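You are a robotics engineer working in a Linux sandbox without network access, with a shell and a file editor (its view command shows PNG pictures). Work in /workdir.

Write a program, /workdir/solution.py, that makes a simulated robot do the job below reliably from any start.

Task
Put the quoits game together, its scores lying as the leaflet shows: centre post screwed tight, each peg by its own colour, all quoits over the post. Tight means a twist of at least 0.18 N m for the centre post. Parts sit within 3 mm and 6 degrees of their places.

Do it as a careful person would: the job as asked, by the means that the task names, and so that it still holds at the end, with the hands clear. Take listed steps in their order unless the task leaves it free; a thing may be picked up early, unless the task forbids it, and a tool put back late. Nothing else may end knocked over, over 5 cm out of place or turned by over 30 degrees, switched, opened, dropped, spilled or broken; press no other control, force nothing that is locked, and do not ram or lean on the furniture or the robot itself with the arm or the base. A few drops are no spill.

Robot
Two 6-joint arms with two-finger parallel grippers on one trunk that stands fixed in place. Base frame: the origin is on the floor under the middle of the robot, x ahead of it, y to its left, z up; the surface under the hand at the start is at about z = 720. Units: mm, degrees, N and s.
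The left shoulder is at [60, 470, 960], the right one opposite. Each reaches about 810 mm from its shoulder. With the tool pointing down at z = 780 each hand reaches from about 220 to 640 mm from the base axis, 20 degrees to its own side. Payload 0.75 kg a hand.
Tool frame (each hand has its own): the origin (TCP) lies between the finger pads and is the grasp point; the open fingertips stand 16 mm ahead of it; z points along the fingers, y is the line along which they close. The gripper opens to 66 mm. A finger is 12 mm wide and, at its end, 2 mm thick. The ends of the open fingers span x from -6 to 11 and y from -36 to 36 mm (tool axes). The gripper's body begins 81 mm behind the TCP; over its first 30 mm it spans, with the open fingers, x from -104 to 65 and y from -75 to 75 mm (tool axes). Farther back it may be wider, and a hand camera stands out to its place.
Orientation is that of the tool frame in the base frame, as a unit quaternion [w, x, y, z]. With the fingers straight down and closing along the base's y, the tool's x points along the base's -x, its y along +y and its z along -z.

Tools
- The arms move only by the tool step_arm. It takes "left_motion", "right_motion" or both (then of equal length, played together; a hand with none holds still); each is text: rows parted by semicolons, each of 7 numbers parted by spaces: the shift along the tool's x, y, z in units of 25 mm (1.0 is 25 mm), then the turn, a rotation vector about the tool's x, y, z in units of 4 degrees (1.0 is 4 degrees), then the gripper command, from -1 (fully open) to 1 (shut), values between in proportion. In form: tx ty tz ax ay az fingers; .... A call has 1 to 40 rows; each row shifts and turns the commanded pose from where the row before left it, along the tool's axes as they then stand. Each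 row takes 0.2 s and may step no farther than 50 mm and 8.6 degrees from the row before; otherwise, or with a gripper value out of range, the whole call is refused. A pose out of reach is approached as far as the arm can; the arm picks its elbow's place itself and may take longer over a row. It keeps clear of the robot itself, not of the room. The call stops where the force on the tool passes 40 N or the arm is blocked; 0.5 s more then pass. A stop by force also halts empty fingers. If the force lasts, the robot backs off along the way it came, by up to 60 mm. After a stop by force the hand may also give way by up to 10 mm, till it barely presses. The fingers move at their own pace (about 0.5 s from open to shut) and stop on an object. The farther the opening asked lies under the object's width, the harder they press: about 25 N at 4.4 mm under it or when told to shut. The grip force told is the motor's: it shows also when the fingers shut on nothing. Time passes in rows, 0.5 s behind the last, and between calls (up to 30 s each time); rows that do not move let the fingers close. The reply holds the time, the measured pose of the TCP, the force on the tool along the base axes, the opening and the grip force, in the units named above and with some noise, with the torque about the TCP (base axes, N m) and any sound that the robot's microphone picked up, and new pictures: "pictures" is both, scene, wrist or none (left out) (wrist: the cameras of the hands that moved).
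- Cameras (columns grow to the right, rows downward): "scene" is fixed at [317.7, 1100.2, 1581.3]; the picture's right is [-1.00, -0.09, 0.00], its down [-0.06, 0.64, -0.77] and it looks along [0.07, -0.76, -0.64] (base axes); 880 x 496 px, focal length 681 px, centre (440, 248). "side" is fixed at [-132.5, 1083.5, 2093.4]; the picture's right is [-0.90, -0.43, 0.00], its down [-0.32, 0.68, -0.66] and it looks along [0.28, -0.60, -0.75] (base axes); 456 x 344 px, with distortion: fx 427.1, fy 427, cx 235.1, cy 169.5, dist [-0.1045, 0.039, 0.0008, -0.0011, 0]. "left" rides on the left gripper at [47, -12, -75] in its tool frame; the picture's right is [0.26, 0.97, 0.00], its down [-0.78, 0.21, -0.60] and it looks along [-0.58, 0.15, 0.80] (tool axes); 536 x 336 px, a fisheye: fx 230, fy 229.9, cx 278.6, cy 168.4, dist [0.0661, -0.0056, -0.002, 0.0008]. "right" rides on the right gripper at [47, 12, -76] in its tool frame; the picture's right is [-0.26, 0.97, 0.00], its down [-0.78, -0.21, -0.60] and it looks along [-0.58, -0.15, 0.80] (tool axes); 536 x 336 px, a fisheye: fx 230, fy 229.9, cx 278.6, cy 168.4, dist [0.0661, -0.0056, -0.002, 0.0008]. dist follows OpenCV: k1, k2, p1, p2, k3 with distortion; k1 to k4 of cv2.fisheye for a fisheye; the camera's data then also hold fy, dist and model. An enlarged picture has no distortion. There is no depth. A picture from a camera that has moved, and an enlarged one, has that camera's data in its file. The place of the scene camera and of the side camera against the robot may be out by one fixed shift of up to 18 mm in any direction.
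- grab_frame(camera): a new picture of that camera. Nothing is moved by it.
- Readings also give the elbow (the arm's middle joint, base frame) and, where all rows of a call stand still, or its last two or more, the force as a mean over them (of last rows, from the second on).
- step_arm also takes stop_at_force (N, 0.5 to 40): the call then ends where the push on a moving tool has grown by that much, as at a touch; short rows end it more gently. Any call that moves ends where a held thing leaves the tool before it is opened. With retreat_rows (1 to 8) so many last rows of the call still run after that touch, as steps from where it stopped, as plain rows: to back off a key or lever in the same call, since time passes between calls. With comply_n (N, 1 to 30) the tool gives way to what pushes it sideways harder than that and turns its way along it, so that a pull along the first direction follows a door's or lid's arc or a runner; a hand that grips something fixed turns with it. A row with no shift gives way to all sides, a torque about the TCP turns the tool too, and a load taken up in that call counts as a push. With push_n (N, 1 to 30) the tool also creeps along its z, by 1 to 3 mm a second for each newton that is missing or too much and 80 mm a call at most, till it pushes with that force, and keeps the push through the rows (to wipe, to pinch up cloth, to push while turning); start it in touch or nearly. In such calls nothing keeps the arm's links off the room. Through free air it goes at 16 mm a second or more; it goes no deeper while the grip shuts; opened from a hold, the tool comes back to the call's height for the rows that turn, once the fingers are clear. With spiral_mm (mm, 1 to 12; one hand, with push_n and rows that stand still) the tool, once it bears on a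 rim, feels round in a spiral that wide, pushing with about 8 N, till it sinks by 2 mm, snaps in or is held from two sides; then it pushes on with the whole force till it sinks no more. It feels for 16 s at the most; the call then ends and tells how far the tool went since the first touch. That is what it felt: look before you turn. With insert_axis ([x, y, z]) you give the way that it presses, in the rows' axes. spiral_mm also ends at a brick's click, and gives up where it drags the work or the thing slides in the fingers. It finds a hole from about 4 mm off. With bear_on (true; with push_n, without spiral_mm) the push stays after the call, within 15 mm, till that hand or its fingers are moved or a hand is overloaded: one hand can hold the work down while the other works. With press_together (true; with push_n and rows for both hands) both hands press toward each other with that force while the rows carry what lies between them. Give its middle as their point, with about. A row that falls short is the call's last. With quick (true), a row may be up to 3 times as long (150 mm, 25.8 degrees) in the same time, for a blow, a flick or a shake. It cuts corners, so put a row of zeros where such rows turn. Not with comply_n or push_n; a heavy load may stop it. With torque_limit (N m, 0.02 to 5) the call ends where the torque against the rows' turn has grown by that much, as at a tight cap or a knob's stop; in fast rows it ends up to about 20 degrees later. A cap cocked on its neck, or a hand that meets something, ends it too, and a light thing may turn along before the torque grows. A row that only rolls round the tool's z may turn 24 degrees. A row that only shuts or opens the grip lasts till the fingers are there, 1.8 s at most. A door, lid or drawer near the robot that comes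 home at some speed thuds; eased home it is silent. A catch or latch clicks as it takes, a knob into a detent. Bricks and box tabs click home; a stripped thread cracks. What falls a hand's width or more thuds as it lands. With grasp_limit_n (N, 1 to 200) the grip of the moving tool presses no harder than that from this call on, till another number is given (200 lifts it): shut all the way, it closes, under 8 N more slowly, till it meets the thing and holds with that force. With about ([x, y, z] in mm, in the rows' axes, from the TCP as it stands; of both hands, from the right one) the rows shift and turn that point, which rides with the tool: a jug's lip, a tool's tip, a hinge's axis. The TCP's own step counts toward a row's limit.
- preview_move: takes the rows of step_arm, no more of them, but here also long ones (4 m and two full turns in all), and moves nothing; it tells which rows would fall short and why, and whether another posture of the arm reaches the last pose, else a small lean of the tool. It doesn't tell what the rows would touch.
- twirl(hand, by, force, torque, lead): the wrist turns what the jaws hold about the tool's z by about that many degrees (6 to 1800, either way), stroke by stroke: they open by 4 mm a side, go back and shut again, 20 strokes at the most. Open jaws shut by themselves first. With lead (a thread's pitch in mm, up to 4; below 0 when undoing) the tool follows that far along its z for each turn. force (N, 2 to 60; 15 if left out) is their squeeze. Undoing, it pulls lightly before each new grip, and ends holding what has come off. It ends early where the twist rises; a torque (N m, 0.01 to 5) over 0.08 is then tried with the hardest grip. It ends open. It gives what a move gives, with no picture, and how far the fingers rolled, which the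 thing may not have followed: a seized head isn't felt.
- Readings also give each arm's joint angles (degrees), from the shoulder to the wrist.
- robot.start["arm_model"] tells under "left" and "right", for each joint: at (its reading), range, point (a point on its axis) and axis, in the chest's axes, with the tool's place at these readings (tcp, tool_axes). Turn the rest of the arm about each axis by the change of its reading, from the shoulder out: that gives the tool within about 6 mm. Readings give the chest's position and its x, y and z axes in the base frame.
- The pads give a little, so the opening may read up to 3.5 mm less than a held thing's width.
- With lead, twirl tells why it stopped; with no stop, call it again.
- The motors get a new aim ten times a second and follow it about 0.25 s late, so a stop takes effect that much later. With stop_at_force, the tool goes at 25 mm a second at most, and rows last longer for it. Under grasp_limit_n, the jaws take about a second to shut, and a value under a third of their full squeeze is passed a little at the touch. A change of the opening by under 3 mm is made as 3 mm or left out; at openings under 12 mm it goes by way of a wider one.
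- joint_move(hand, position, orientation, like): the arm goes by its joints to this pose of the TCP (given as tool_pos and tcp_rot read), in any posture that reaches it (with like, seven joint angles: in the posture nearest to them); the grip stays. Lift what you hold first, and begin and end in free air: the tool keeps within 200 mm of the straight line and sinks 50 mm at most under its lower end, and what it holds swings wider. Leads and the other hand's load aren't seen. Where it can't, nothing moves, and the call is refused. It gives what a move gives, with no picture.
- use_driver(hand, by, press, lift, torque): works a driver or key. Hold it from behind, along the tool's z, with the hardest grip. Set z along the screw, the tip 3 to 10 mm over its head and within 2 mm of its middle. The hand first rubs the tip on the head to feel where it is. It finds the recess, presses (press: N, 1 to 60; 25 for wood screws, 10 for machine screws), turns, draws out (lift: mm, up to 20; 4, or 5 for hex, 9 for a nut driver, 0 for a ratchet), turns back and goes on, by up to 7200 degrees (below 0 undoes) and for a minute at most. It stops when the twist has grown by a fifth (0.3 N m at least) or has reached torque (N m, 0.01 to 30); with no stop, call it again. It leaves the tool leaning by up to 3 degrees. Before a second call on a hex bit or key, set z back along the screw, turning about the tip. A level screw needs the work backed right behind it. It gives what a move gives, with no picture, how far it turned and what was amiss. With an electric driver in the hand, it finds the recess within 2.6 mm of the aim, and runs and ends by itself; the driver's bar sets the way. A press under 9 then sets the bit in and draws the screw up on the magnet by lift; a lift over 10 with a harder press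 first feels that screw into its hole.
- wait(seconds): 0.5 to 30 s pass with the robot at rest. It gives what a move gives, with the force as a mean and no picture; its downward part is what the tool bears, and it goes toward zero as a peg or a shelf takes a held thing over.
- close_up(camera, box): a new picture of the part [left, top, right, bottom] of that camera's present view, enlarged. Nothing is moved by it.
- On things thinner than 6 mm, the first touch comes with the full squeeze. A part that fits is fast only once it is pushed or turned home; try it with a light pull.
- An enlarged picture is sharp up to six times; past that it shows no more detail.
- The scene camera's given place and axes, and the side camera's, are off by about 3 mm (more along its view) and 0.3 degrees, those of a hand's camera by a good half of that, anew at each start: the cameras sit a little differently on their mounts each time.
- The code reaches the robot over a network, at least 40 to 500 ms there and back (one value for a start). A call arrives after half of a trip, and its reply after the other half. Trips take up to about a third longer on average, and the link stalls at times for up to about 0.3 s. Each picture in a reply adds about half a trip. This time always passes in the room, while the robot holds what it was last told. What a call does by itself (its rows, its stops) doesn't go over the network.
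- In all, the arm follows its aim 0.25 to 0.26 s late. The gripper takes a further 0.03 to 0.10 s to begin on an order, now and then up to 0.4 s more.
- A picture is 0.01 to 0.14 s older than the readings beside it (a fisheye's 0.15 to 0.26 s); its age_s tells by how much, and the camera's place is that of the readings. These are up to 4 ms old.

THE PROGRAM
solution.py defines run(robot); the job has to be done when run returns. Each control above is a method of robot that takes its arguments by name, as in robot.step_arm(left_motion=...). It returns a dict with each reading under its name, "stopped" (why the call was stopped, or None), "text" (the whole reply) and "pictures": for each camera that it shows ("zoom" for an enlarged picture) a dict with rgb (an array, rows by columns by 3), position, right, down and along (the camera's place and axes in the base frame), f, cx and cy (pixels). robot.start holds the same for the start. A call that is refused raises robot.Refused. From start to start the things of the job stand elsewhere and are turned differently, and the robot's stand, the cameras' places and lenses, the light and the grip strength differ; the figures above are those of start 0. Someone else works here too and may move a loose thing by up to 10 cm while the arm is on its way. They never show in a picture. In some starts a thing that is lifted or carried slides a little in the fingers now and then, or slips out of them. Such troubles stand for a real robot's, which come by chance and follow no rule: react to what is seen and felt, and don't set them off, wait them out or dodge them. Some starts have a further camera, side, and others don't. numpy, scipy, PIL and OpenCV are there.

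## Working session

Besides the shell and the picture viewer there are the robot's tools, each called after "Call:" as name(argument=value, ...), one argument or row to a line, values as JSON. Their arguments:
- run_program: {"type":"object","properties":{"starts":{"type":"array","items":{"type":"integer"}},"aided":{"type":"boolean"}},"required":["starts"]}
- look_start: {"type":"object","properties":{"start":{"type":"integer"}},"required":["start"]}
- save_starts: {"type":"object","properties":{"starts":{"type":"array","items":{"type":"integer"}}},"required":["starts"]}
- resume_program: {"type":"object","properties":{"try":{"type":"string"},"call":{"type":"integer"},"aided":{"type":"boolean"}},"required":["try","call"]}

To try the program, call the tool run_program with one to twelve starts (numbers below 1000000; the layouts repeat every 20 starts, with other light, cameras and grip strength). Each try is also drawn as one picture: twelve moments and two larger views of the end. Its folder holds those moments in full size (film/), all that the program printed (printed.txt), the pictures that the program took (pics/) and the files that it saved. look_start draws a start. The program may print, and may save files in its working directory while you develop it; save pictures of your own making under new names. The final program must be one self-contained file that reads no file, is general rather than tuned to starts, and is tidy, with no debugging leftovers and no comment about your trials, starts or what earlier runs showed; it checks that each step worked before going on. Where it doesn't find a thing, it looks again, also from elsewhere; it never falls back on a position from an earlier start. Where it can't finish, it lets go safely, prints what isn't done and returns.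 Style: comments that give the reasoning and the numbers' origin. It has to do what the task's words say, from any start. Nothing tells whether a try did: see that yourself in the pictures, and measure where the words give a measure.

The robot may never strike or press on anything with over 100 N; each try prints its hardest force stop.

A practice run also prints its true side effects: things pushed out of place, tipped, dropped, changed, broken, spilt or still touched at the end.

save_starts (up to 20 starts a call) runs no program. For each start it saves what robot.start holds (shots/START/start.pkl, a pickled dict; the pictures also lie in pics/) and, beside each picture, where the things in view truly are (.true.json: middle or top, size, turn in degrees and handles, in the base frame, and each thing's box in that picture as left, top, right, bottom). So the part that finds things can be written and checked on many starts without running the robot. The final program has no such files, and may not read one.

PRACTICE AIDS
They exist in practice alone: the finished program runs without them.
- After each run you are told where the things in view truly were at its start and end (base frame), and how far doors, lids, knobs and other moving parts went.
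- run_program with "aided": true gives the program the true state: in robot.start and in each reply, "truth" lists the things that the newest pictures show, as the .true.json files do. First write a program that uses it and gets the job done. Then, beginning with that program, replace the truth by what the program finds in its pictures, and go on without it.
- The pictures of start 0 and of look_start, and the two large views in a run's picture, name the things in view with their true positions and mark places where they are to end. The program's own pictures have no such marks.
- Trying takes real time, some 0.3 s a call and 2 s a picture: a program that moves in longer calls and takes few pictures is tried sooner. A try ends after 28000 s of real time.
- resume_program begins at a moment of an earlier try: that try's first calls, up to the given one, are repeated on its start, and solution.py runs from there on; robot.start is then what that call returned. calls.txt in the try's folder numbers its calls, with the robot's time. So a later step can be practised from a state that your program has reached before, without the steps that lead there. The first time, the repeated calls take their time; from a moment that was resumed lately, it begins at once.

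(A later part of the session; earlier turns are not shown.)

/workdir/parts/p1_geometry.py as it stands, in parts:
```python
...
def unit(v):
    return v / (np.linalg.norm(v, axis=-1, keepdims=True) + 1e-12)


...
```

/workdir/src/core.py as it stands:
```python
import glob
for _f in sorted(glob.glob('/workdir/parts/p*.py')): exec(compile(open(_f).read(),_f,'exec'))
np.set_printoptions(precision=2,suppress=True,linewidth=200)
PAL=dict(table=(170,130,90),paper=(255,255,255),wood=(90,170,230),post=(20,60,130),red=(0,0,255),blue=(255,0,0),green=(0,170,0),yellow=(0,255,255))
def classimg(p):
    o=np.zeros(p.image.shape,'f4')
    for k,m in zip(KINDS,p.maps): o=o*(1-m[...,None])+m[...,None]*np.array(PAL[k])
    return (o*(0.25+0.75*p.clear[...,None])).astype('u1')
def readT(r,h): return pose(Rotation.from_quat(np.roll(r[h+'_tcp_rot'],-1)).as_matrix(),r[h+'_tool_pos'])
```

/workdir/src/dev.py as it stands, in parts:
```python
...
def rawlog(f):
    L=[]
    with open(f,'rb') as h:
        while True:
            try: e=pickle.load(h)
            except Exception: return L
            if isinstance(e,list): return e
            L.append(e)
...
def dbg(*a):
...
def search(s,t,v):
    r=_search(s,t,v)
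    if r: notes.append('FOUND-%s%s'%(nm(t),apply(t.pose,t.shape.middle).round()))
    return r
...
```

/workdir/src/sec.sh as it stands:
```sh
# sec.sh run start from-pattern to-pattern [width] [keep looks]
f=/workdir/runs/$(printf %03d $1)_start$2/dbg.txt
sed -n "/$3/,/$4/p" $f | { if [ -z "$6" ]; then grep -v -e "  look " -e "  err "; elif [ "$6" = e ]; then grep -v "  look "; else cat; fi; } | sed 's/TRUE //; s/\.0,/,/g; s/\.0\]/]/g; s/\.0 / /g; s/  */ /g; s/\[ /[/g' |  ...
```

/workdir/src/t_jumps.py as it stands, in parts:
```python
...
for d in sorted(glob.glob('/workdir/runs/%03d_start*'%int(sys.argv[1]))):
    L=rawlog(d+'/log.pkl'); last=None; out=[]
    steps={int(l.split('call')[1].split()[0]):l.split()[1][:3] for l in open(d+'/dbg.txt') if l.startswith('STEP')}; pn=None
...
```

```bash
cd /workdir; for s in 3 26 20; do echo == $s; sh src/sec.sh 28 $s "STEP red peg" "STEP quoit" 110 | grep -v -e "quoit peg" -e tamp -e closed -e "in hand" -e seated -e INSPECT; done
```

```text
== 3
STEP red peg call 285 clock 621.1
TAKE red peg left 0 [0. -2.5 50. -127.28 -127.28 0. ] [18.66 41.28 82.65 0.18 56.16 -71.44]
PLANT 12
SETBACK the lower bar is not where it was
STEP red peg call 297 clock 645.5
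SEEK lower bar 0
PLANT 12
 press 4 [1.61 -0.09 11.03 -0.06 -0.31 -0.12] [-0.2, 2.4, 3.9]
 press 7 [1.37 0.23 9.64 0.02 -0.23 0.03] [-1.9, 1.5, 7]
 at [-0.01 -0.03 9.35 0.24 0.57 0.41] [-1.4, -0.3, -0.2] 18.4
 press 10 [0.46 -0.15 6.5 -0.03 -0.36 0.41] [-1.4, 0.2, 6.6]
 press 13 [0.51 0.2 3.54 0.13 -0.36 0.39] [-0.6, -2, 6.8]
 press 16 [0.57 0.36 -0.34 0.19 -0.43 0.36] [-1.5, -0.3, 9.4]
 at [-0.12 0.29 0.87 -0.44 0.52 0.06] [-0.4, 0.7, 1.9] 18.4
TAMP left [1.98 2.25 102. 74.18 -164. 0. ]
STEP blue peg call 340 clock 728.7
TAKE blue peg left 0.44 [0.54 -0.93 50.31 85.59 148.25 -7.49] [2.8 34.59 96.35 12.2 44.32 -65.59]
PLANT 12
 press 4 [0.74 -0.28 11.32 0.22 -0.1 -0.1 ] [-1, 0.8, 3.6]
 press 7 [0.29 0.7 10.06 0.51 0.12 0.06] [-1.6, 2.3, 5.7]
 at [-0.11 0.79 11.59 0.39 0.3 -0.55] [-5.1, 7, -0.3] 18.4
 press 10 [0.09 0.33 8.08 0.37 0.02 -0.56] [4.2, -4.2, 9.9]
 press 13 [-0.25 1.34 7.31 0.61 0.14 -0.5 ] [-1.2, 0.8, 13.5]
 press 16 [-0.84 1.54 5. 0.61 0.15 -0.52] [2.5, -4.5, 16.2]
 at [0.11 0.18 6.87 -2.67 -1.25 -0.73] [0.4, -0.6, 0] 18.4
TAMP left [2.63 0.17 102.71 -5.45 169.92 0.48]
STEP green peg call 390 clock 824.0
TAKE green peg left 0 [2.41 -0.65 50. -23.49 -178.46 0. ] [23.91 44.86 75.44 0.05 59.75 8.88]
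PLANT 12
 press 4 [2.34 -0.9 14.74 0.08 -0.53 0.11] [1, -2, 5.5]
 press 7 [2.03 -0.86 14.62 -0.04 -0.42 0.22] [1.8, -0.9, 6.5]
 at [3.19 -1.68 17.37 -1.51 -3.81 -0.16] [0, -0.6, -0.1] 18.4
PLANT -12
 press 4 [1.89 0.21 16.98 -0.41 -0.43 0.38] [0.8, -0.7, 6.2]
 press 7 [1.6 0.54 16.84 -0.17 -0.44 0.38] [0.6, 0.7, 8.1]
 at [1.91 1.32 16.71 0.43 0.67 0.24] [0.3, 0.5, 0.2] 18.4
 press 10 [2.29 0.8 16.36 -0.24 -0.38 0.19] [-1.5, 0.8, 11.4]
 press 13 [2.34 0.92 15.86 -0.25 -0.37 0.19] [-1.2, 2, 15]
 press 16 [-0.33 1.38 13.78 -0.03 0.09 0.19] [-2.2, 1.3, 16]
 at [-0.17 0.94 17.72 -0.77 -3.47 -0.02] [-2.5, 2.3, 1.3] 18.4
PLANT 12
 press 4 [1.14 2.07 9.5 0.25 -0.13 -0.08] [3.2, -1.9, 3.5]
 press 7 [1.33 1.55 8.17 0.31 -0.24 0.06] [2, -1.8, 4.8]
 at [-0.86 -0.15 10.11 -0.43 -1.38 0.8 ] [-3, 0.3, -0.8] 18.4
 press 10 [-0.54 0.19 4.52 0.02 -0.22 1.15] [0.1, 0.9, 5.3]
 press 13 [-0.58 0.08 0.43 -0.14 -0.19 1.3 ] [1.6, -1.7, 11.5]
 press 16 [-0.25 -0.09 0.01 -0.24 -0.25 1.3 ] [-1, 2.9, 13.8]
 at [-1.15 -0.23 1.95 -0.23 0.26 1.44] [0.5, -1.1, 0] 18.4
TAMP left [1.98 2.26 102. -74.38 163.91 -0. ]
STEP yellow peg call 466 clock 969.9
TAKE yellow peg left 0 [2.5 0. 50. 0. -180. 0. ] [12.26 38.89 87.1 0.73 54.18 11.83]
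PLANT 12
 press 4 [1.01 0.13 10.88 0.42 -0.03 -0.01] [-1.6, 1.1, 4.5]
 press 7 [1.04 0.09 10.36 0.37 -0.18 -0.03] [-1.6, 1.7, 7]
 at [1.36 0.73 10.39 0.37 -0.58 0.31] [-2.7, 6.9, -1.2] 18.7
 press 10 [1.28 0.65 8.11 0.37 -0.11 0.37] [1.4, -2.6, 8.6]
 press 13 [0.54 0.44 6.32 0.3 -0.01 0.36] [-0.7, 1.5, 11.6]
 press 16 [0.14 0.46 2.06 0.33 0.15 0.34] [-1, 1.8, 10.6]
 at [0.96 0.64 3.06 0.65 -0.92 0.31] [-2.5, 6.8, -0.7] 18.7
TAMP left [1.95 2.28 102. 75.37 -163.46 0. ]
 centre post [346, 88, 795] yaw -102 tilt 0 [744, 847]
STEP blue peg call 523 clock 1081.2
TAMP left [2.6 -0.46 102.71 14.95 169.38 -1.31]
 centre post [346, 88, 795] yaw -102 tilt 0 [744, 847]
STEP blue peg call 544 clock 1121.0
TAMP left [2.6 -0.46 102.71 15.03 169.37 -1.32]
 centre post [346, 88, 795] yaw -102 tilt 0 [744, 847]
STEP quoit 2 call 566 clock 1164.3
== 26
STEP red peg call 322 clock 765.4
TAKE red peg left 0 [0.65 -2.41 50. -109.58 -142.8 -0. ] [27.98 35.45 93.58 -0.4 51.09 -46.76]
PLANT 12
 press 4 [0.04 1.08 11.21 0.17 -0.06 -0.18] [0.3, -2, 5.1]
 press 7 [-0.15 1.21 10.01 0.17 -0.06 -0.01] [-2.3, 5, 6.1]
 at [0.01 0.54 10.88 0.36 0.19 0.99] [-1.7, 3.6, -1.4] 18.5
 press 10 [0.49 0.23 7.75 0.21 0.08 1.04] [0.9, -2.5, 7.2]
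 press 13 [0.5 0.76 4.04 0.22 0.06 1.08] [0.3, -1.2, 9.4]
 press 16 [0.4 0.5 0.53 0.23 0.04 1.1 ] [-0.1, 1.6, 13.2]
 at [-0.41 0.31 0.54 -0.17 0.29 1.29] [-1.5, 3.6, -0.2] 18.5
TAMP left [2.46 -1.72 102. 54.07 171.69 -0. ]
STEP blue peg call 371 clock 865.3
TAKE blue peg left 0 [0.65 -2.41 50. 109.58 142.8 0. ] [15.31 29.17 105.71 0.01 45.1 -59.69]
PLANT 12
 press 4 [0.34 -0.32 12.02 0.02 0.01 0.05] [-5.1, 3.6, 6.2]
 press 7 [0.29 -0.39 11.52 0.02 0.01 0.06] [-1.8, 2.5, 7.9]
 at [-0.1 0.31 11.77 0.67 0.16 -0.21] [-3.9, 2.5, -1.9] 18.5
 press 10 [0.18 -1.08 10.12 -0.01 0.1 -0.13] [-3, 3.5, 10.5]
 press 13 [0.27 -0.99 7.62 -0.01 0.09 -0.11] [1.2, -1.1, 10.7]
 press 16 [0.25 -0.54 2.81 0.15 0.06 -0.08] [1, 0, 12.3]
 at [-0.03 0.37 2.95 0.49 0.12 -0.25] [-2.2, 0.9, -0.8] 18.5
TAMP left [2.44 -1.75 102. 55.11 171.36 -0. ]
STEP green peg call 421 clock 962.4
TAKE green peg left 0 [2.17 -1.25 50. 46.59 173.87 0. ] [33. 39.87 84.96 -0.23 55.11 3.13]
PLANT 12
 press 4 [2.53 -2.32 17.92 -0.04 -0.48 0. ] [-0.5, 0.2, 4.7]
 press 7 [2.36 -2.18 17.9 0.07 -0.47 -0. ] [-1.8, 1.4, 7.3]
 at [-0.94 -0.92 18.07 0.89 3.59 -0.32] [-2.3, 2.8, 0.6] 18.5
PLANT -12
 press 4 [3.92 -0.43 18.21 -0.36 -0.7 0.59] [0.8, -0.4, 3.6]
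 press 7 [2.71 -0.17 18.19 -0.24 -0.48 0.43] [0.7, -0.6, 5.3]
 at [2.1 1.49 17.64 1.77 0.23 0.25] [1.4, -1.7, 0.2] 18.5
PLANT 12
 press 4 [0.44 0.61 12.57 0.36 0.29 -0.15] [-0.5, 0.7, 8.1]
 press 7 [0.65 0.79 12.07 0.36 0.29 -0.15] [-1, 3.4, 7.3]
 at [0.11 0.08 11.66 -0.1 0.96 -0.39] [-1.4, 2, -1.5] 18.5
 press 10 [0.69 0.78 11.22 0.58 0.45 -0.25] [-0.2, -1.2, 9.5]
 press 13 [0.35 0.43 9.91 0.5 0.56 0. ] [-1.3, 1.6, 10]
 press 16 [0.36 0.33 7.33 0.43 0.52 0.02] [1.3, -1.2, 11.7]
 at [-0.42 -0.3 7.05 -0.04 1.33 -0.29] [-2.6, 2.9, -0.8] 18.5
TAMP left [2.45 -1.73 102. 54.48 171.56 -0. ]
STEP yellow peg call 498 clock 1122.9
TAKE yellow peg left 1.78 [-0.27 -0.27 50.37 -61.68 148.9 10.88] [30.62 30.18 106.94 -29.97 41.76 98.01]
PLANT 12
 press 4 [-0.44 0.7 12.7 0.12 0.14 -0.1 ] [-3.7, 5.5, 3.9]
 press 7 [-0.99 0.12 11.71 0.02 0.18 -0.1 ] [-1, 1.9, 5.9]
 at [-2.99 -2.44 9.19 -7.54 7.97 -0.06] [-2.3, 4.5, 0.8] 18.5
 press 10 [-0.99 -1.05 10.12 -0.31 0.27 -0.01] [-2.2, 2.6, 9.6]
 press 13 [-1.84 -1.55 7.39 -0.28 0.38 0.04] [3.7, -6, 11.5]
 press 16 [-3.34 -2.89 3.86 -0.67 0.73 0.09] [4.4, -4.9, 12.9]
 at [-1.39 -0.41 -0.08 -3.94 4.32 0.18] [-3.8, 5.4, -0.5] 18.5
TAMP right [2.47 -0.93 102.71 30.38 167.41 -2.66]
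 centre post [376, 59, 795] yaw -173 tilt 0 [744, 847]
STEP quoit 1 call 557 clock 1252.7
== 20
STEP red peg call 196 clock 395.2
TAKE red peg left 0 [-0. -2.5 50. -127.28 -127.28 0. ] [14.55 39.35 86.29 0.29 54.58 -75.62]
PLANT 12
 press 4 [0.57 -0.42 10.9 0.19 -0.18 0.03] [-4.7, 3.8, 3.8]
 press 7 [0.42 -0.54 9.47 0.09 -0.23 0.15] [-1.2, 1.1, 5.8]
 at [-0.11 0.96 9.25 1.2 -0.29 0.2 ] [-3.5, 2, -0.9] 18.6
 press 10 [-0.66 -0.57 4.84 0.09 -0.26 0.43] [3.6, -1.1, 6.1]
 press 13 [-0.65 0.01 0.7 0.27 -0.07 0.54] [-4.4, 1.9, 10.3]
 press 16 [-0.63 -0.22 0.4 0.27 -0.07 0.54] [-3.6, 2, 16.8]
 at [-0.09 0.84 1.35 0.86 -0.27 0.41] [-7.6, 3, -0.7] 18.6
TAMP left [-3. -0.04 102. 180. 1.09 0. ]
STEP blue peg call 246 clock 481.5
TAKE blue peg left 0 [0.65 2.41 50. 109.58 -142.8 -0. ] [1.44 37.05 90.9 0.01 52.15 76.43]
PLANT 12
 press 4 [-0.06 0.07 12.83 -0.2 0.01 -0.03] [-3.2, 2.6, 7.7]
 press 7 [0.12 0.54 11.7 -0.06 -0.07 -0.18] [-2.2, 0.4, 9.8]
 at [0.81 -2. 11.84 -2.39 -0.15 0.38] [-2.2, 0.7, 0.4] 18.6
 press 10 [0.97 -0.34 10.1 -0.27 0.2 0.13] [-1.3, 0.6, 11.3]
 press 13 [0.74 0.21 7.13 -0.05 0.41 0.26] [-1.1, -1.1, 11]
 press 16 [0.87 -0.16 2.43 -0.13 0.29 0.02] [0.8, -1.1, 11.7]
 at [-0.01 -0.16 2.94 -0.02 0.78 -0.02] [-3, 0.6, 4.2] 18.6
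TAMP left [-3. -0.04 102. -180. -1.14 -0. ]
STEP green peg call 295 clock 564.5
TAKE green peg left 0 [2.41 -0.65 50. -23.49 -178.46 0. ] [20.12 42.11 80.9 0.17 57.1 5.03]
PLANT 12
 press 4 [1.27 0.46 12.76 0.07 0.04 0.1 ] [-3.4, 4.4, 3.8]
 press 7 [1.55 0.41 11.36 0.07 0.04 0.26] [-2.7, 4.5, 7.8]
 at [0.21 0.11 10.54 0.06 0.64 0.22] [-6.2, 7.3, -0.8] 18.6
 press 10 [1.77 0.04 8.78 0.22 0.13 0.26] [0.2, -2.1, 9.3]
 press 13 [1.45 0.23 4.64 0.17 -0.11 0.15] [0.9, -3.5, 10.1]
 press 16 [1.28 -0.01 -0.31 0.13 0.11 0.16] [3.6, -4.3, 13.5]
 at [0.15 0.18 0.46 0.04 0.21 0.05] [-3.4, 3.7, -0.7] 18.6
TAMP left [-3. -0.04 102. 180. 1.09 0. ]
STEP yellow peg call 347 clock 651.1
TAKE yellow peg left 0 [2.41 -0.65 50. -23.49 -178.46 0. ] [8.07 37.95 89.03 0.45 53.1 -7.19]
PLANT 12
 press 4 [2.34 -1.65 18.53 0.23 -0.58 -0.07] [-1, -1.1, 6.9]
 press 7 [2.34 -1.65 18.53 0.23 -0.58 -0.07] [3.2, -2.1, 9]
 at [-1.18 0.51 18.94 0.74 1.94 -0.54] [-0.5, -0.2, -0.5] 18.6
PLANT -12
 press 4 [0.93 -2.91 11.97 -0.3 -0.53 0.04] [-1.3, 0.2, 5.6]
 press 7 [0.24 -2.81 10.59 -0.28 -0.42 0.04] [-0.9, 0.3, 6.2]
 at [-1.26 -0.02 10.58 0.56 -1.04 -0.13] [1.6, -1.4, -0.7] 18.6
 press 10 [-0.7 -1.15 6.81 -0.43 -0.26 -0.18] [-1, 0.3, 6.9]
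 press 13 [-0.75 -1.04 3.14 -0.28 -0.16 -0.16] [0.9, 0.2, 6.4]
 press 16 [-0.6 -1.1 0.44 -0.38 -0.17 -0.03] [-1.2, 1.2, 13.6]
 at [-1.37 0.06 2.06 0.43 -1.54 0.43] [2, 1, 1.8] 18.2
TAMP left [-3. -0.06 102. 179.99 1.94 -0. ]
 centre post [413, 202, 795] yaw -137 tilt 0 [744, 847]
STEP quoit 1 call 415 clock 770.5
```

```bash
cd /workdir; sh src/sec.sh 28 3 "STEP blue peg call 340" "STEP green" 130 e | sed -n '/TAMP/,$p' ; sh src/sec.sh 28 3 "STEP blue peg call 523" "STEP quoit 2" 130 e | grep -v -e "red " -e "green " -e "yellow " -e "centre" -e upper
```

```text
TAMP left [2.63 0.17 102.71 -5.45 169.92 0.48]
 err [-0.84 1.83 -9.71] [0.57 1.06 0.43]
 err [-0.94 -0.2 0.46] [-0.03 -0.29 -0.33]
 err [-1.09 -0.37 0.16] [-0.02 -0.28 -0.22]
 err [1.52 -0.48 0.58] [-0.23 -0.42 0.02]
 err [-0.19 0.28 -0.43] [0.23 0.01 -0.18]
 err [-0.19 0.23 -0.55] [0.26 -0.09 -0.06]
 err [-0.3 1.22 -7.77] [0.59 0.07 -0. ]
 tamp 7 [-3.5, 3.7, 4.6] 5.4
 blue quoit peg [422, -1, 777] yaw -81 tilt 5 [733, 821]
 err [0.42 0.08 -7.35] [0.25 -0.15 -0.02]
 tamp 13 [-0.7, 1.6, 12.5] 5.4
 blue quoit peg [422, -1, 777] yaw -81 tilt 5 [733, 821]
 err [0.77 0.03 -6.96] [0.16 -0.36 -0.02]
 tamp 19 [-1.7, 2.8, 17.2] 5.4
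 blue quoit peg [422, -1, 777] yaw -81 tilt 5 [733, 821]
 err [0.44 -0.3 -6.59] [0.06 -0.31 -0.04]
 tamp 25 [-0.1, 0.5, 22.2] 5.4
 blue quoit peg [422, -1, 776] yaw -81 tilt 5 [732, 820]
 err [0.61 -0.19 -6.26] [0.12 -0.47 -0.02]
 tamp 30 [7.4, -8.1, 28.9] 5.4
 blue quoit peg [423, -1, 776] yaw -81 tilt 5 [732, 820]
 err [0.32 -0.45 -5.99] [0.11 -0.21 -0.17]
 tamp 34 [6.4, -6.9, 29.8] 5.8
 blue quoit peg [423, 0, 776] yaw -82 tilt 5 [732, 820]
seated blue peg [0.47 0.24 3.33 -1.37 -4.3 -0. ] 0
STEP green peg call 390 clock 824.0
STEP blue peg call 523 clock 1081.2
TAMP left [2.6 -0.46 102.71 14.95 169.38 -1.31]
 err [1.28 1.8 -2.1 ] [0.21 0.5 0.6 ]
 err [-0.16 -0.73 1.64] [-0.31 -0.18 -0.07]
 err [-0.49 -0.83 1.11] [-0.23 -0.11 -0.06]
 err [-0.47 0.17 -6.27] [0.27 -0.07 -0.15]
 tamp 7 [1.6, -3.8, 8.6] 5.8
 blue quoit peg [421, -1, 775] yaw -84 tilt 4 [731, 819]
 err [-0.26 -0.03 -5.77] [0.26 -0.07 -0.05]
 tamp 13 [0.5, -0.3, 11.5] 5.8
 blue quoit peg [421, 0, 775] yaw -84 tilt 5 [731, 818]
 err [-0.76 -0.79 -4.96] [-0.01 0.38 0.07]
 tamp 19 [4.9, -6.4, 20.2] 5.8
 blue quoit peg [421, 0, 775] yaw -84 tilt 5 [731, 818]
 err [-0.91 -0.55 -4.62] [0.08 0.31 0.08]
 tamp 25 [-0.1, 0.3, 19.9] 5.8
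 blue quoit peg [421, 0, 774] yaw -84 tilt 5 [731, 818]
 err [-1.19 -1.22 -4.48] [-0.12 0.44 0.16]
 tamp 30 [2, -2.7, 24] 6.1
 blue quoit peg [421, 0, 774] yaw -85 tilt 5 [730, 818]
 err [-0.98 -1.12 -4.08] [-0.12 0.44 0.16]
 tamp 34 [3.8, -6, 28.1] 6.1
 blue quoit peg [421, 0, 774] yaw -85 tilt 5 [730, 818]
seated blue peg [0.32 0.13 3.23 -2.25 -2.34 0. ] 0
INSPECT blue peg [-0.18 -0.38 3.61 -1.91 -2.56 0. ] True 0
 blue quoit peg [421, 0, 774] yaw -85 tilt 5 [730, 818]
STEP blue peg call 544 clock 1121.0
TAMP left [2.6 -0.46 102.71 15.03 169.37 -1.32]
 err [0.63 1.31 -1.31] [-0.04 -0. 0.48]
 err [1.01 -1.15 2.92] [-0.19 -0.17 0.15]
 err [-0.61 0.16 -1.53] [0.53 0.34 0.11]
 err [-0.73 0.32 -2.66] [0.52 0.28 0.06]
 err [-0.53 0.3 -4.98] [0.33 -0.05 -0.02]
 tamp 7 [-2.8, 2.6, 5.9] 6.1
 blue quoit peg [421, 0, 774] yaw -85 tilt 5 [730, 818]
 err [-0.18 -0.59 -4.35] [0.07 -0.04 -0.09]
 tamp 13 [3, -3.3, 12.9] 6.1
 blue quoit peg [422, 0, 774] yaw -85 tilt 5 [730, 818]
 err [-0.85 -0.82 -3.91] [-0.12 0.35 0.13]
 tamp 19 [5, -6.6, 18.5] 6.1
 blue quoit peg [422, 0, 774] yaw -85 tilt 5 [730, 817]
 err [-0.16 -0.65 -3.39] [-0.14 0.1 0.14]
 tamp 25 [2.6, -5.2, 22.5] 6.1
 blue quoit peg [422, 0, 774] yaw -84 tilt 5 [730, 817]
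 err [-0.47 -0.68 -3.14] [-0.28 0.33 0.27]
 tamp 30 [-1.2, 1.3, 25.1] 6.1
 blue quoit peg [422, 0, 773] yaw -84 tilt 5 [730, 817]
 err [-0.36 -1.07 -2.73] [-0.27 0.32 0.28]
 tamp 34 [6.5, -8.9, 30.5] 6.5
 blue quoit peg [422, 0, 773] yaw -83 tilt 5 [729, 817]
seated blue peg [0.3 0.03 2.54 -3.05 -1.93 -0. ] 0
INSPECT blue peg [0.06 -0.51 3.02 -2.67 -2.69 0. ] True 0
 blue quoit peg [422, 0, 773] yaw -83 tilt 5 [729, 817]
STEP quoit 2 call 566 clock 1164.3
```

```bash
cd /workdir; cat > src/t_tamp.py <<'E'
import sys,re,glob
for d in sorted(glob.glob('/workdir/runs/%03d_start*'%int(sys.argv[1]))):
    out=[];on=0;le=None
    for l in open(d+'/dbg.txt'):
        w=l.replace('[',' ').replace(']',' ').replace(',',' ').split()
        if not w: continue
        if w[0]=='TAMP': out.append('\n  '+w[1][0]); on=1; k=0
        elif w[0] in('STEP','seated'): on=0
        elif w[0]=='err': le=(float(w[1])**2+float(w[2])**2)**.5
        elif w[0]=='tamp' and on: f=float(w[4]); e=le
        elif w[0]=='TRUE' and on and 'peg' in w: out.append('%.0f/%.0f:%d%s'%(e,f,float(w[6])-770,'' if float(w[10])<2 else 't%d'%float(w[10])))
    s=' '.join(out).split('\n')
    print(d[-7:],*[x for x in s if re.search(r':[2-9]|:1\d',x)],sep='\n')
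E
python3 src/t_tamp.py 28
```

```text
start13
  l 1/4:4 1/10:2 1/16:0 1/21:0 1/24:0 1/27:0 
  l 0/11:5t3 2/15:4t4 3/20:2t4 4/23:0t3 3/28:0t3 3/33:0t3 
  l 1/7:7 2/13:6 0/15:0t2 1/25:0 1/30:0 1/31:0 
  l 1/6:8t2 1/13:7t2 1/16:1t3 2/22:0t2 1/25:0 0/28:0
start15
  l 0/6:2 0/12:0t2 1/18:0 1/22:0 1/26:0 1/28:0 
  l 1/9:6 1/13:5t2 2/18:1t3 4/24:0t3 4/29:0t3 3/31:0t3 
  l 1/7:7t4 1/14:6t4 1/14:0 3/26:0 3/32:0 3/33:0 
start16
  l 2/9:7 3/11:5t2 2/12:1t3 2/22:0t2 2/27:0 3/29:0 
  l 1/7:3 2/10:0 1/17:0 1/23:0 1/26:0 1/30:0 
start17
  l 1/7:2t2 1/12:0t2 1/18:0 2/22:0 3/28:0 3/31:0 
  l 1/9:6 2/13:4 1/15:0 1/22:0 0/26:0 1/31:0 
start20
start21
  l 1/7:8 1/12:7 1/13:2t2 2/23:0 1/26:0 1/31:0 
  r 2/4:9t10 4/6:9t10 
  l 1/6:8 2/10:5t4 3/18:0t3 2/23:0 1/27:0 1/33:0 
  r 0/3:9t10 4/7:9t10 
  r 2/2:9t10 2/5:9t10 
  r 1/2:9t10 4/7:9t10 
  r 1/2:9t10 4/5:9t10 
  r 1/1:9t10 4/6:9t10
start22
  l 1/8:7 2/11:6 2/12:2t3 2/21:0 0/24:0 1/27:0 
  r 1/10:3t3 2/13:2t4 3/18:1t4 3/27:0t3 2/29:0t3 4/33:0t3 
start25
  l 1/7:2t2 2/12:0t2 2/19:0 2/22:0 2/26:0 2/30:0 
start26
  l 1/7:3 2/11:0 1/17:0 2/22:0 2/25:0 2/32:0 
  l 0/10:7 2/11:5 1/14:0 1/22:0 1/28:0 1/30:0 
  r 0/11:4t4 0/14:4t4 1/22:3t4 1/24:3t4 2/28:2t4 2/31:2t4
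_start3
  l 1/5:7t5 0/12:7t5 1/17:7t5 1/22:6t5 1/29:6t5 1/30:6t5 
  l 0/6:4 1/11:2 1/16:0 1/20:0 1/27:0 1/28:0 
  l 0/9:5t4 0/12:5t5 1/20:5t5 1/20:4t5 2/24:4t5 1/28:4t5 
  l 1/6:4t5 1/13:4t5 1/18:4t5 1/22:4t5 1/25:3t5 1/30:3t5 
  r 0/11:3t5 0/14:3t5 0/20:0t3 3/26:0t2 4/29:0 5/32:0
_start4
  l 0/8:3t2 2/14:2t4 4/19:2t3 4/25:1t3 4/28:1t3 4/31:1t3 
  l 1/3:2 1/10:0 1/20:0 1/21:0 1/30:0 1/33:0 
_start8
  l 1/6:7 1/11:7 0/12:1t3 3/20:0 0/24:0 0/25:0 
```

```bash
cd /workdir; cat > src/t_end.py <<'E'
import sys,re,glob
for d in sorted(glob.glob('/workdir/runs/%03d_start*'%int(sys.argv[1]))):
    T={};I={}
    for l in open(d+'/dbg.txt'):
        w=l.replace('[',' ').replace(']',' ').replace(',',' ').split()
        if not w: continue
        if w[0]=='TRUE' and 'peg' in w: T[w[1]]=(float(w[6])-770,float(w[10]))
        if w[0]=='INSPECT' and 'peg' in w: I[w[1]]=(float(w[5]),(float(w[6])**2+float(w[7])**2)**.5)
    print(d[-7:],*['%s %d t%d (%.1f t%.1f)'%(c[0],*T.get(c,(-9,-9)),*I[c]) for c in I],sep='  ')
E
python3 src/t_end.py 28; python3 src/t_end.py 27; cat parts/p2_shapes.py | sed -n 1,60p
```

```text
start13  r 0 t0 (0.6 t0.5)  b 1 t2 (0.7 t2.5)  g 0 t0 (0.8 t0.7)  y 0 t1 (0.7 t0.9)
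start15  r 0 t1 (-0.6 t3.0)  b 1 t2 (1.5 t2.6)  g 0 t0 (0.1 t0.9)  y 0 t0 (-1.2 t2.2)
start16  r 1 t2 (1.0 t1.4)  b 0 t0 (0.8 t1.2)  g 0 t0 (1.4 t0.7)  y 0 t0 (0.8 t0.8)
start17  r 0 t1 (0.7 t1.3)  b 0 t0 (-1.4 t0.8)  g 1 t3 (-0.1 t2.7)  y 0 t1 (0.8 t1.8)
start20  r 0 t0 (0.3 t0.3)  b 0 t0 (-0.4 t1.5)  g 0 t0 (0.4 t0.6)  y 0 t1 (-2.4 t2.6)
start21  r 0 t0 (0.6 t0.3)  b 9 t10 (9.5 t10.0)  g 0 t0 (0.3 t1.2)  y 0 t1 (-0.6 t1.9)
start22  r 0 t1 (0.9 t0.8)  b 1 t2 (1.0 t1.7)  g 0 t1 (0.7 t1.0)  y 0 t0 (0.6 t0.4)
start25  r 0 t1 (-0.5 t1.5)  b 0 t0 (0.8 t0.6)  g 0 t0 (0.1 t1.1)  y 0 t1 (0.8 t0.4)
start26  r 0 t0 (0.1 t2.0)  b 0 t1 (1.0 t0.3)  g 0 t0 (1.8 t0.4)  y 1 t4 (0.6 t2.4)
_start3  r 0 t0 (0.5 t0.4)  b 0 t0 (0.5 t0.3)  g 0 t0 (0.8 t1.0)  y 0 t1 (-0.2 t0.4)
_start4  r 1 t3 (0.8 t2.9)  b 0 t0 (0.0 t0.5)  g 0 t2 (0.5 t1.0)  y 0 t0 (-0.2 t1.2)
_start8  r 0 t0 (0.7 t1.0)  b 1 t3 (1.0 t2.8)  g 0 t0 (0.3 t0.7)  y 0 t1 (-0.2 t1.2)
start10  r 1 t2 (1.0 t2.4)  b 0 t1 (0.2 t1.6)  g 0 t0 (-1.3 t1.0)  y 0 t3 (0.3 t3.0)
start11  r 0 t1 (0.4 t0.9)  b 1 t1 (1.2 t0.3)  g 0 t1 (-3.3 t2.2)  y 0 t0 (0.6 t1.5)
start12  r 0 t0 (0.4 t0.6)  b 1 t2 (1.1 t2.5)  g 0 t2 (0.3 t1.5)  y 3 t4 (2.1 t1.8)
start13
start14  r 0 t1 (0.5 t1.3)  b 0 t1 (0.3 t0.4)  g 0 t0 (-0.6 t2.3)  y 0 t1 (-0.7 t1.9)
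start15  r 0 t0 (0.5 t0.4)  b 0 t0 (-0.0 t0.3)  g 4 t2 (2.5 t0.3)  y 0 t1 (0.7 t1.5)
start16  r 0 t0 (1.4 t0.7)  b 0 t0 (1.1 t0.8)  g 0 t2 (1.4 t2.7)  y 0 t0 (0.6 t1.1)
start17  r 0 t1 (0.6 t0.7)  b 0 t0 (-1.1 t0.9)  g 2 t3 (2.0 t3.0)  y 0 t2 (0.9 t1.2)
start18  r 0 t0 (0.3 t0.4)  b 2 t3 (1.9 t2.8)  g 0 t0 (0.2 t0.3)  y 0 t0 (-1.2 t1.8)
start19  r 1 t2 (0.3 t1.4)  b 0 t1 (0.3 t0.7)  g 1 t3 (-0.4 t3.3)  y 0 t1 (0.0 t1.4)
_start3
_start9  r 1 t2 (-0.1 t1.3)  b 0 t1 (0.3 t0.5)  g 0 t0 (-1.9 t0.5)  y 0 t2 (-0.3 t0.2)
# ---------------------------------------------------------------------------------------------
# Shapes of the kit and of the gripper, measured in enlarged pictures.
# ---------------------------------------------------------------------------------------------

BAR_HALF, BAR_WIDTH, BAR_HEIGHT = 140.0, 44.0, 24.0
NOTCH_HALF = 22.6        # the half-lap joint leaves 0.6 mm a side
STUD_TOP = 38.0          # over the table; the stud is an M8 bolt
STUD_PITCH = 1.25
HOLE_AT, HOLE_RADIUS = 118.0, 7.5
LABEL_FROM, LABEL_TO = 66.0, 106.0
POST_RADIUS, POST_LENGTH = 13.0, 103.0
PEG_RADIUS, PEG_LENGTH, TENON_RADIUS, TENON_LENGTH = 10.0, 86.0, 7.1, 17.0
RING_RADIUS, ROPE_RADIUS = 34.0, 7.0
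RACK_HALF, RACK_FLOOR = 105.0, 9.0  # the rack's holes end that far over the table
LEAFLET_HALF, LEAFLET_DEPTH, LEAFLET_HEIGHT = 210.0, 193.0, 265.0
FINGERTIP = 16.0         # ahead of the TCP
PAD = np.array([2.5, 0.0, 8.0])  # middle of the part of the fingers that bears, in the tool frame
PAD_GIVE = np.array([-5.5, 3.0])  # the opening reads up to 3.5 mm under a held thing's width
FULL_OPENING = 66.0
COLOURS = ("red", "blue", "green", "yellow")

# What lies on the inner side of an edge: a colour, or a step in brightness.
KINDS = ("table", "paper", "wood", "post") + COLOURS + ("lighter", "darker")
NO_EDGE = -1


class Shape:
    """Edge samples to match with pictures, and convex solids for hiding and for clearance.

    A sample lies between two faces. It is an outline where just one of them faces the camera,
    and a crease or a printed mark where both do; each case has its own kind or none."""

    def __init__(self):
        self.rows, self.solids, self.cloud = [], [], np.zeros((0, 3))
        self.marks = []      # (colour, point) for patches by which the thing is first found
        self.round = False   # the same at any turn about its z
        self.span = BAR_WIDTH + PAD_GIVE  # the openings that are read while the fingers hold it
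        self.roughness = 0.3  # mm by which its real outline may stray from the model's

    def add(self, points, along, normal1, normal2, inward, outline=None, crease=None, twin=(0, 0, 0)):
        """twin leads to a parallel edge that blurs into this one when the two are seen close."""
        kinds = [KINDS.index(k) if k else NO_EDGE for k in (outline, crease)]
        columns = (points, along, normal1, normal2, inward, twin, kinds)
        self.rows.append(np.hstack([np.broadcast_to(c, (len(points), np.shape(c)[-1])) for c in columns]))

    def line(self, a, b, *faces, step=4.0, **kinds):
        a, b = np.array(a, float), np.array(b, float)
        length = np.linalg.norm(b - a)
        s = np.linspace(1.5, length - 1.5, max(2, int(length / step)))  # corners are rounded by blur
        self.add(a + s[:, None] * unit(b - a), unit(b - a), *faces, **kinds)

    def hole(self, x, radius):
        a = np.linspace(0, 2 * np.pi, int(2.6 * radius), endpoint=False)
        out = np.column_stack([np.cos(a), np.sin(a), 0 * a])
        self.add(out * radius + (x, 0, BAR_HEIGHT), np.cross(UP, out), UP, UP, -out, crease="darker")

    def revolve(self, profile, kind, sides=48):
        """A surface of revolution about z; profile is (r, z) points with the solid on their left."""
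        profile, half, self.round = np.array(profile, float), np.pi / sides, True
        self.marks.append((kind, UP * (profile[:, 1].min() + profile[:, 1].max()) / 2))
```

```bash
cd /workdir; cat src/ed.py; ls src; grep -n "SEATED\s*=\|NUDGED\s*=\|IN_HAND\s*=" -B2 -A2 parts/*.py | head -30; cat parts/p4_world.py | sed -n 1,175p
```

```text
class F:
    def __init__(s,p): s.p='/workdir/parts/'+p+'.py'; s.s=open(s.p).read()
    def rep(s,a,b):
        assert s.s.count(a)==1,(s.s.count(a),a); s.s=s.s.replace(a,b); return s
    def cut(s,a,b,new):
        assert s.s.count(a)==1,(s.s.count(a),a); i=s.s.index(a); j=s.s.index(b,i) if b else len(s.s); s.s=s.s[:i]+new+s.s[j:]; return s
    def __enter__(s): return s
    def __exit__(s,e,*a):
        if e is None: open(s.p,'w').write(s.s)
__pycache__
cam.py
core.py
crop.py
dev.py
dv.py
ed.py
exp_tilt.py
kin.py
mkck.py
mont.py
mot.py
plan_all.sh
replay.py
sec.sh
show.sh
sol_dev.py
stat.sh
t_calls.py
t_cls.py
t_end.py
t_fing.py
t_fing2.py
t_insp.py
t_join.py
t_jumps.py
t_map.py
t_pegs.py
t_plan.py
t_prof.py
t_roll.py
t_sett.py
t_stiff.py
t_stops.py
t_sv.py
t_tamp.py
t_truth.py
t_wind.py
t_world.py
vis0.py
parts/p4_world.py-9-ANYWHERE = (40, 40, 0.3, 0.2, 0.2, 20)        # ... that lies flat on the table
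parts/p4_world.py-10-FALLEN = (40, 40, 10, 10, 10, 20)             # ... that fell, perhaps onto something
parts/p4_world.py:11:NUDGED = (3, 3, 0.3, 0.2, 0.2, 2)             # ... that was just set down or worked on
parts/p4_world.py:12:SEATED = (0.5, 0.5, 4, 2, 2, 1)               # ... that is in its seat, but perhaps not home
parts/p4_world.py:13:IN_HAND = (1.5, 0.4, 1.5, 1.0, 3.0, 1.0)      # ... in the fingers, which fix y and the turns about x and z
parts/p4_world.py-14-PICTURE_FLOOR = (0.15, 0.15, 0.2, 0.1, 0.1, 0.06)  # ... from the best picture, as shapes are inexact
parts/p4_world.py-15-GATE = 45.0  # chi-square, 6 degrees of freedom: beyond this a thing is taken to have moved
# ---------------------------------------------------------------------------------------------
# What is where. The joint readings are off by degrees and the parts fit within a millimetre, so
# one Kalman filter estimates the arms' errors, the cameras' mounts and all things' poses from the
# hand cameras' pictures. Hand and target are then known relative to each other.
# ---------------------------------------------------------------------------------------------

TABLE_HEIGHT = 720.0
# Standard deviations (x, y, z, then turns about them) of a pose ...
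ANYWHERE = (40, 40, 0.3, 0.2, 0.2, 20)        # ... that lies flat on the table
FALLEN = (40, 40, 10, 10, 10, 20)             # ... that fell, perhaps onto something
NUDGED = (3, 3, 0.3, 0.2, 0.2, 2)             # ... that was just set down or worked on
SEATED = (0.5, 0.5, 4, 2, 2, 1)               # ... that is in its seat, but perhaps not home
IN_HAND = (1.5, 0.4, 1.5, 1.0, 3.0, 1.0)      # ... in the fingers, which fix y and the turns about x and z
PICTURE_FLOOR = (0.15, 0.15, 0.2, 0.1, 0.1, 0.06)  # ... from the best picture, as shapes are inexact
GATE = 45.0  # chi-square, 6 degrees of freedom: beyond this a thing is taken to have moved
# Share of its edges that must fit to confirm a thing where it is expected, and to find it
# elsewhere. A wrong match (a peg on a label, a bar slid along itself) gets up to three quarters.
CONFIRMED, FOUND = 0.6, 0.82


class Filter:
    def __init__(self):
        self.x, self.P = np.zeros(0), np.zeros((0, 0))

    def claim(self, sigmas):
        """Adds unknowns and returns their slice."""
        slot = slice(len(self.x), len(self.x) + len(sigmas))
        self.x, self.P = np.pad(self.x, (0, len(sigmas))), np.pad(self.P, (0, len(sigmas)))
        self.P[slot, slot] = np.diag(np.square(sigmas))
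        return slot

    def carry(self, slot, J):
        """The slot's new errors are J times all the old errors."""
        F = np.eye(len(self.x))
        F[slot] = J
        self.P = F @ self.P @ F.T

    def update(self, measure, noise):
        """Iterated update; measure() gives a residual and its Jacobian. False if it fails the gate."""
        before = self.x
        for _ in range(3):
            residual, A = measure()
            innovation = A @ (self.x - before) - residual
            weights = np.linalg.inv(A @ self.P @ A.T + noise)
            gain = self.P @ A.T @ weights
            self.x = before + gain @ innovation
        if innovation @ weights @ innovation > GATE:
            self.x = before
            return False
        keep = np.eye(len(before)) - gain @ A
        self.P = keep @ self.P @ keep.T + gain @ noise @ gain.T
        return True


class Frame:
    """A pose relative to a parent frame, with six unknowns of the filter for its error."""

    name, misses = "table", 0

    def __init__(self, kalman, parent, local, sigmas):
        self.kalman, self.parent, self.nominal, self.slot = kalman, parent, local, kalman.claim(sigmas)

    @property
    def local(self):
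        return self.nominal @ twist(self.kalman.x[self.slot])

    @property
    def pose(self):
        return self.parent.pose @ self.local if self.parent else self.local

    def jacobian(self):
        """The twist of this frame for each of the filter's unknowns."""
        J = adjoint(inv(self.local)) @ self.parent.jacobian() if self.parent else np.zeros((6, len(self.kalman.x)))
        J[:, self.slot] += np.eye(6)
        return J

    def seen_from(self, other):
        """This frame's pose in the other, and the Jacobian of that."""
        M = inv(other.pose) @ self.pose
        return M, self.jacobian() - adjoint(inv(M)) @ other.jacobian()


class Tool:
    """A hand's true tool frame: the read joint angles, plus fixed offsets, plus a part that
    changes with posture (sag, play in the gears) and is forgotten over about 40 degrees."""

    OFFSETS = np.array([2.0, 1.5, 1.5, 3.0, 3.0, 5.0])
    WANDER = np.array([0.12, 0.15, 0.15, 0.3, 0.25, 0.3])

    def __init__(self, kalman, kinematics, read):
        self.kalman, self.kinematics, self.q = kalman, kinematics, kinematics.inverse(read)
        self.offsets, self.wander = kalman.claim(self.OFFSETS), kalman.claim(self.WANDER)

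    @property
    def error(self):
        return self.kalman.x[self.offsets] + self.kalman.x[self.wander]

    @property
    def pose(self):
        return self.kinematics.forward(self.q + self.error)

    def jacobian(self):
        back, J = inv(self.pose), np.zeros((6, len(self.kalman.x)))
        columns = [untwist(back @ self.kinematics.forward(self.q + self.error + 0.01 * e)) / 0.01 for e in np.eye(6)]
        J[:, self.offsets] = J[:, self.wander] = np.transpose(columns)
        return J

    def moved(self, read):
        q = self.kinematics.inverse(read)
        kept = np.exp(-np.linalg.norm(q - self.q) / 40)
        self.q, kalman = q, self.kalman
        kalman.x[self.wander] *= kept
        kalman.carry(self.wander, kept * np.eye(len(kalman.x))[self.wander])
        kalman.P[self.wander, self.wander] += np.diag((1 - kept ** 2) * self.WANDER ** 2)

    def strained(self):
        """Pressing takes up the play in the gears, which the readings don't show."""
        self.kalman.P[self.wander, self.wander] += np.diag(4 * self.WANDER ** 2)


class Thing(Frame):
    """stances are the poses in which it can rest on the table, at x = y = 0."""

    def __init__(self, kalman, name, shape, stances):
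        super().__init__(kalman, None, np.eye(4), np.zeros(6))
        self.name, self.shape, self.stances = name, shape, stances
        self.wooden = KINDS.index("wood") in shape.samples[:, 18]
        self.seen = None     # the last view that showed it
        self.misses = 0      # pictures in a row that should have shown it here and didn't
        self.fallen = False

    @property
    def known(self):
        return self.parent is not None

    @property
    def missing(self):
        return not self.known or self.misses > 0

    @property
    def whereabouts(self):
        return FALLEN if self.fallen else ANYWHERE

    def lineage(self):
        return [self] + (self.parent.lineage() if isinstance(self.parent, Thing) else [])

    def upright(self):
        return self.shape.round and self.pose[2, 2] > 0.7

    def slipped(self):
        """Poses in the tool frame that it may have come to by sliding and swinging in the fingers."""
        pivot, slides = shift(*PAD), ((0, 0), (0, 6), (0, -6), (0, 12), (6, 0), (-6, 0))
        return [pivot @ pose(ry(swing), (x, 0, z)) @ inv(pivot) @ self.local
                for swing in range(-24, 25, 6) for x, z in slides]

    def reversed(self, local):
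        middle = shift(*self.shape.marks[0][1])
        return local @ middle @ pose(rx(180)) @ inv(middle)

    def resting(self):
        """The stance nearest to how it lies now."""
        return max(self.stances, key=lambda stance: stance[2, :3] @ self.pose[2, :3])

    def levelled(self, T):
        """The pose T, turned so that it lies level or stands plumb."""
        axis = T[:3, 2]
        lying = self.shape.round and abs(axis[2]) < 0.7
        return pose(turn_onto(axis, axis * (1, 1, 0) if lying else UP) @ T[:3, :3], T[:3, 3])

    def spread(self, sigmas, local):
        """Covariance of a twist of the pose local, from deviations along its parent's axes."""
        held = isinstance(self.parent, Tool)  # then it turns about the TCP, else about itself
        A = adjoint(inv(local) if held else pose(local[:3, :3].T)) * sigmas
        A[5] *= not self.shape.round
        return A @ A.T + 1e-6 * np.eye(6)
```

```bash
cd /workdir; cat > src/t_roll2.py <<'E'
import sys,re,glob; sys.path.insert(0,'src')
from dev import *
R=[]
for run in map(int,sys.argv[1:]):
  for d in sorted(glob.glob('/workdir/runs/%03d_start*'%run)):
    L=rawlog(d+'/log.pkl'); st=0
    for l in open(d+'/dbg.txt'):
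        w=l.replace('[',' ').replace(']',' ').replace(',',' ').split()
        if not w: continue
        if w[0]=='PLANT': st=1; tilt=int(w[1])
        elif w[0]=='look' and st==1: n=int(w[1][:-1]); h='left' if w[1][-1]=='l' else 'right'
        elif w[0]=='err' and st==1: e=np.array(w[1:4],float)
        elif w[0]=='press' and st==1: st=2; off=np.array(w[2:5],float)
        elif w[0]=='at' and st==2:
            st=0; r=L[n+1][2]; T=readT(r,h); sh=np.array([60,470 if h=='left' else -470,0]); rad=unit((T[:3,3]-sh)*(1,1,0))
            ang=np.degrees(np.arccos(abs(T[:3,1]@rad)))
            R.append((ang,np.linalg.norm((T[:3,3]-sh)[:2]),tilt,float(w[3]),e@rad,e@np.cross(UP,rad),*off,int(d.split('start')[1])))
R=np.array(R)
for a,b in((0,30),(30,60),(60,91)):
    m=(R[:,0]>=a)&(R[:,0]<b); print('angle of y to radial',a,b,m.sum(),'misses',(R[m,3]>15).sum())
print(R[R[:,3]>15])
E
python3 src/t_roll2.py 27 28
```

```text
angle of y to radial 0 30 4 misses 0
angle of y to radial 30 60 4 misses 0
angle of y to radial 60 91 108 misses 25
[[ 85.7  580.98  12.    18.02  -0.85   0.18  -0.07  -2.71  17.37  11.  ]
 [ 85.36 582.27 -12.    18.35  -0.39   0.     5.03  -0.47  18.1   11.  ]
 [ 85.63 578.71   0.    16.49  -0.24   0.72   0.69   0.23  15.84  11.  ]
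 [ 82.75 591.73  12.    18.72  -0.39  -0.6    1.22  -4.65  20.32  11.  ]
 [ 82.51 484.78  12.    17.71  -0.14   0.05   1.24  -3.9   16.71  12.  ]
 [ 82.17 577.99  12.    18.34  -2.18   0.52  -0.68  -5.2   18.64  13.  ]
 [ 88.02 374.49  12.    19.1   -0.73  -0.35  -1.55  -4.49  17.51   3.  ]
 [ 87.09 374.13 -12.    18.19  -0.23   0.01   2.46  -5.23  17.5    3.  ]
 [ 88.24 372.16   0.    18.6   -0.07  -0.3    1.34  -3.04  17.81   3.  ]
 [ 88.13 375.34  12.    19.9   -0.13  -0.44  -2.79  -4.93  18.23   3.  ]
 [ 87.65 373.03 -12.    18.88   0.02  -0.32   1.28  -6.11  17.15   3.  ]
 [ 88.54 454.46  12.    16.48   0.11  -0.72   1.26   0.2   12.49  15.  ]
 [ 82.02 438.88  12.    15.62   0.5   -0.54   3.25   0.25  15.05  15.  ]
 [ 79.75 393.05  12.    18.94  -0.23  -0.4    2.34  -1.65  18.53  20.  ]
 [ 86.08 630.69  12.    17.64  -0.47  -0.41   2.6   -2.45  17.99  21.  ]
 [ 84.68 628.01 -12.    17.     0.37   0.88   2.81  -1.61  17.27  21.  ]
 [ 82.19 517.68  12.    17.47  -0.27   0.7    2.    -2.75  17.16  21.  ]
 [ 81.65 518.69 -12.    17.31   0.42   0.24   4.4    0.58  17.98  21.  ]
 [ 87.23 534.31  12.    17.07   0.33   0.79   0.09  -2.91  16.89  21.  ]
 [ 83.73 376.79  12.    16.01   0.62  -0.21   1.57  -0.48  12.81  25.  ]
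 [ 85.1  406.12  12.    18.07   0.59   0.1    2.53  -2.32  17.92  26.  ]
 [ 85.96 405.96 -12.    17.64   0.1   -0.48   3.92  -0.43  18.21  26.  ]
 [ 80.43 487.37  12.    17.37  -0.71   0.28   2.34  -0.9   14.74   3.  ]
 [ 79.81 488.57 -12.    16.71  -0.3   -0.33   1.89   0.21  16.98   3.  ]
 [ 85.64 471.09  12.    15.95  -0.22  -0.56   3.06   0.63  15.07   4.  ]]
```

```bash
cd /workdir; sh src/sec.sh 28 26 "STEP upper bar call 18" "STEP centre" 120 l | sed -n '/JOIN/,$p' | head -64
```

```text
JOIN
 look 032r low:105/1.00 upp:87/1.00
 look 034r low:136/1.00 upp:87/1.00
 err [2.86 2.69 5.55] [0.38 -1.07 -0.36]
 err [-2.59 -2.24 -4.24] [-0.51 0.61 0.24]
 err [1.58 0.16 2.62] [0.29 -0.03 -0.11]
 err [-0.29 0.75 2.01] [0.13 -0.08 -0.01]
 err [-0.19 -0.4 -1.04] [0.1 0.33 0.02]
 look 039r low:112/1.00 upp:91/0.35
 err [-0.37 -0.4 2.21] [2.34 1.85 -0.07]
 err [0.35 2.58 2.77] [0.53 0.05 -0.03]
 err [0.39 0.64 0.2 ] [0.18 -0.16 0.04]
 look 042r low:161/1.00 upp:87/1.00
 err [0.93 0.58 0.31] [0.09 -0.33 -0.06]
 err [-1.36 -0.64 -1.93] [-0.2 0.4 -0.13]
 err [0.43 2.69 1.99] [0.48 -0.07 0. ]
 look 046r low:161/1.00 upp:87/1.00
 err [-0.17 1.28 -0.05] [0.13 -0.12 0.08]
 look 048r low:164/1.00 upp:87/1.00
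 at [0.42 -2.42 25.16 -0.9 -1.26 0.59] [-1.4, -4.1, 2.8] 43.7
JOIN
 look 051r low:103/1.00 upp:89/1.00
 look 053r low:171/0.99 upp:87/1.00
 err [1.47 0.52 -3.82] [0.01 -0.2 -0.45]
 err [-0.07 0.3 0.43] [-0.01 0.03 0.3 ]
 look 055r low:165/1.00 upp:87/1.00
 err [0.32 -0.18 0.55] [-0.05 -0.15 0.19]
 look 057r low:166/1.00 upp:87/1.00
 at [0.67 -2.22 24.86 -0.62 -1.04 0.49] [3.2, 2, 2.3] 43.4
JOIN
 look 060r low:137/1.00 upp:88/1.00
 look 062r low:174/1.00 upp:87/1.00
 err [-1.01 -3.2 -8.54] [-0.63 0.27 -0.09]
 err [1.56 2.03 2.41] [0.31 -0.25 -0.21]
 err [-0.73 -0.59 0.1 ] [-0.04 -0.11 0.32]
 err [-0.41 0.84 -0.1 ] [0.1 -0.03 0.18]
 err [1.9 3.13 3.65] [0.43 -0.32 0.06]
 err [-0.63 0.51 -1.14] [-0.14 0.11 -0.04]
 err [-0.33 0.31 -1.74] [-0.14 0.11 -0.04]
 look 069r low:165/1.00 upp:87/1.00
 err [-0.12 -0.16 -1.31] [-0.15 0.06 0. ]
 look 071r low:163/1.00 upp:87/1.00
 at [0.55 -2.89 25.06 -0.62 -1.04 -0.06] [-9.7, -10.5, 4.8] 43.4
SETBACK the bars don't go together
STEP upper bar call 72 clock 175.3
site False [385.48 49.69 721.06] 38.18
JOIN
 look 075r low:91/1.00 upp:90/1.00
 look 077r low:165/1.00 upp:87/1.00
 err [1.12 0.46 -2.88] [0.15 -0.14 -0.14]
 err [-2.67 -2.61 -4.52] [-0.7 0.31 0.13]
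 err [-0.68 -0.83 -0.34] [-0.11 0.42 0.1 ]
 err [-1.13 -0.44 -1.24] [-0.15 0.18 -0.07]
 err [1.69 2.21 3.35] [0.61 -0.22 0.23]
 err [0.43 0.97 1.41] [0.21 -0.13 -0.01]
 err [1.63 1.66 2.05] [0.34 -0.33 -0.15]
 err [-0.24 -0.21 -0.71] [-0.25 0.22 0.15]
 look 085r low:165/1.00 upp:87/1.00
 err [0.22 -0.29 -0.5 ] [-0.27 0.05 0.05]
 look 087r low:165/1.00 upp:87/1.00
 at [0.54 -2.23 24.94 -0.75 -0.48 0.44] [-1.7, -4.6, 3.6] 43.4
JOIN
 look 090r low:117/1.00 upp:88/1.00
 look 092r low:166/1.00 upp:87/1.00
```

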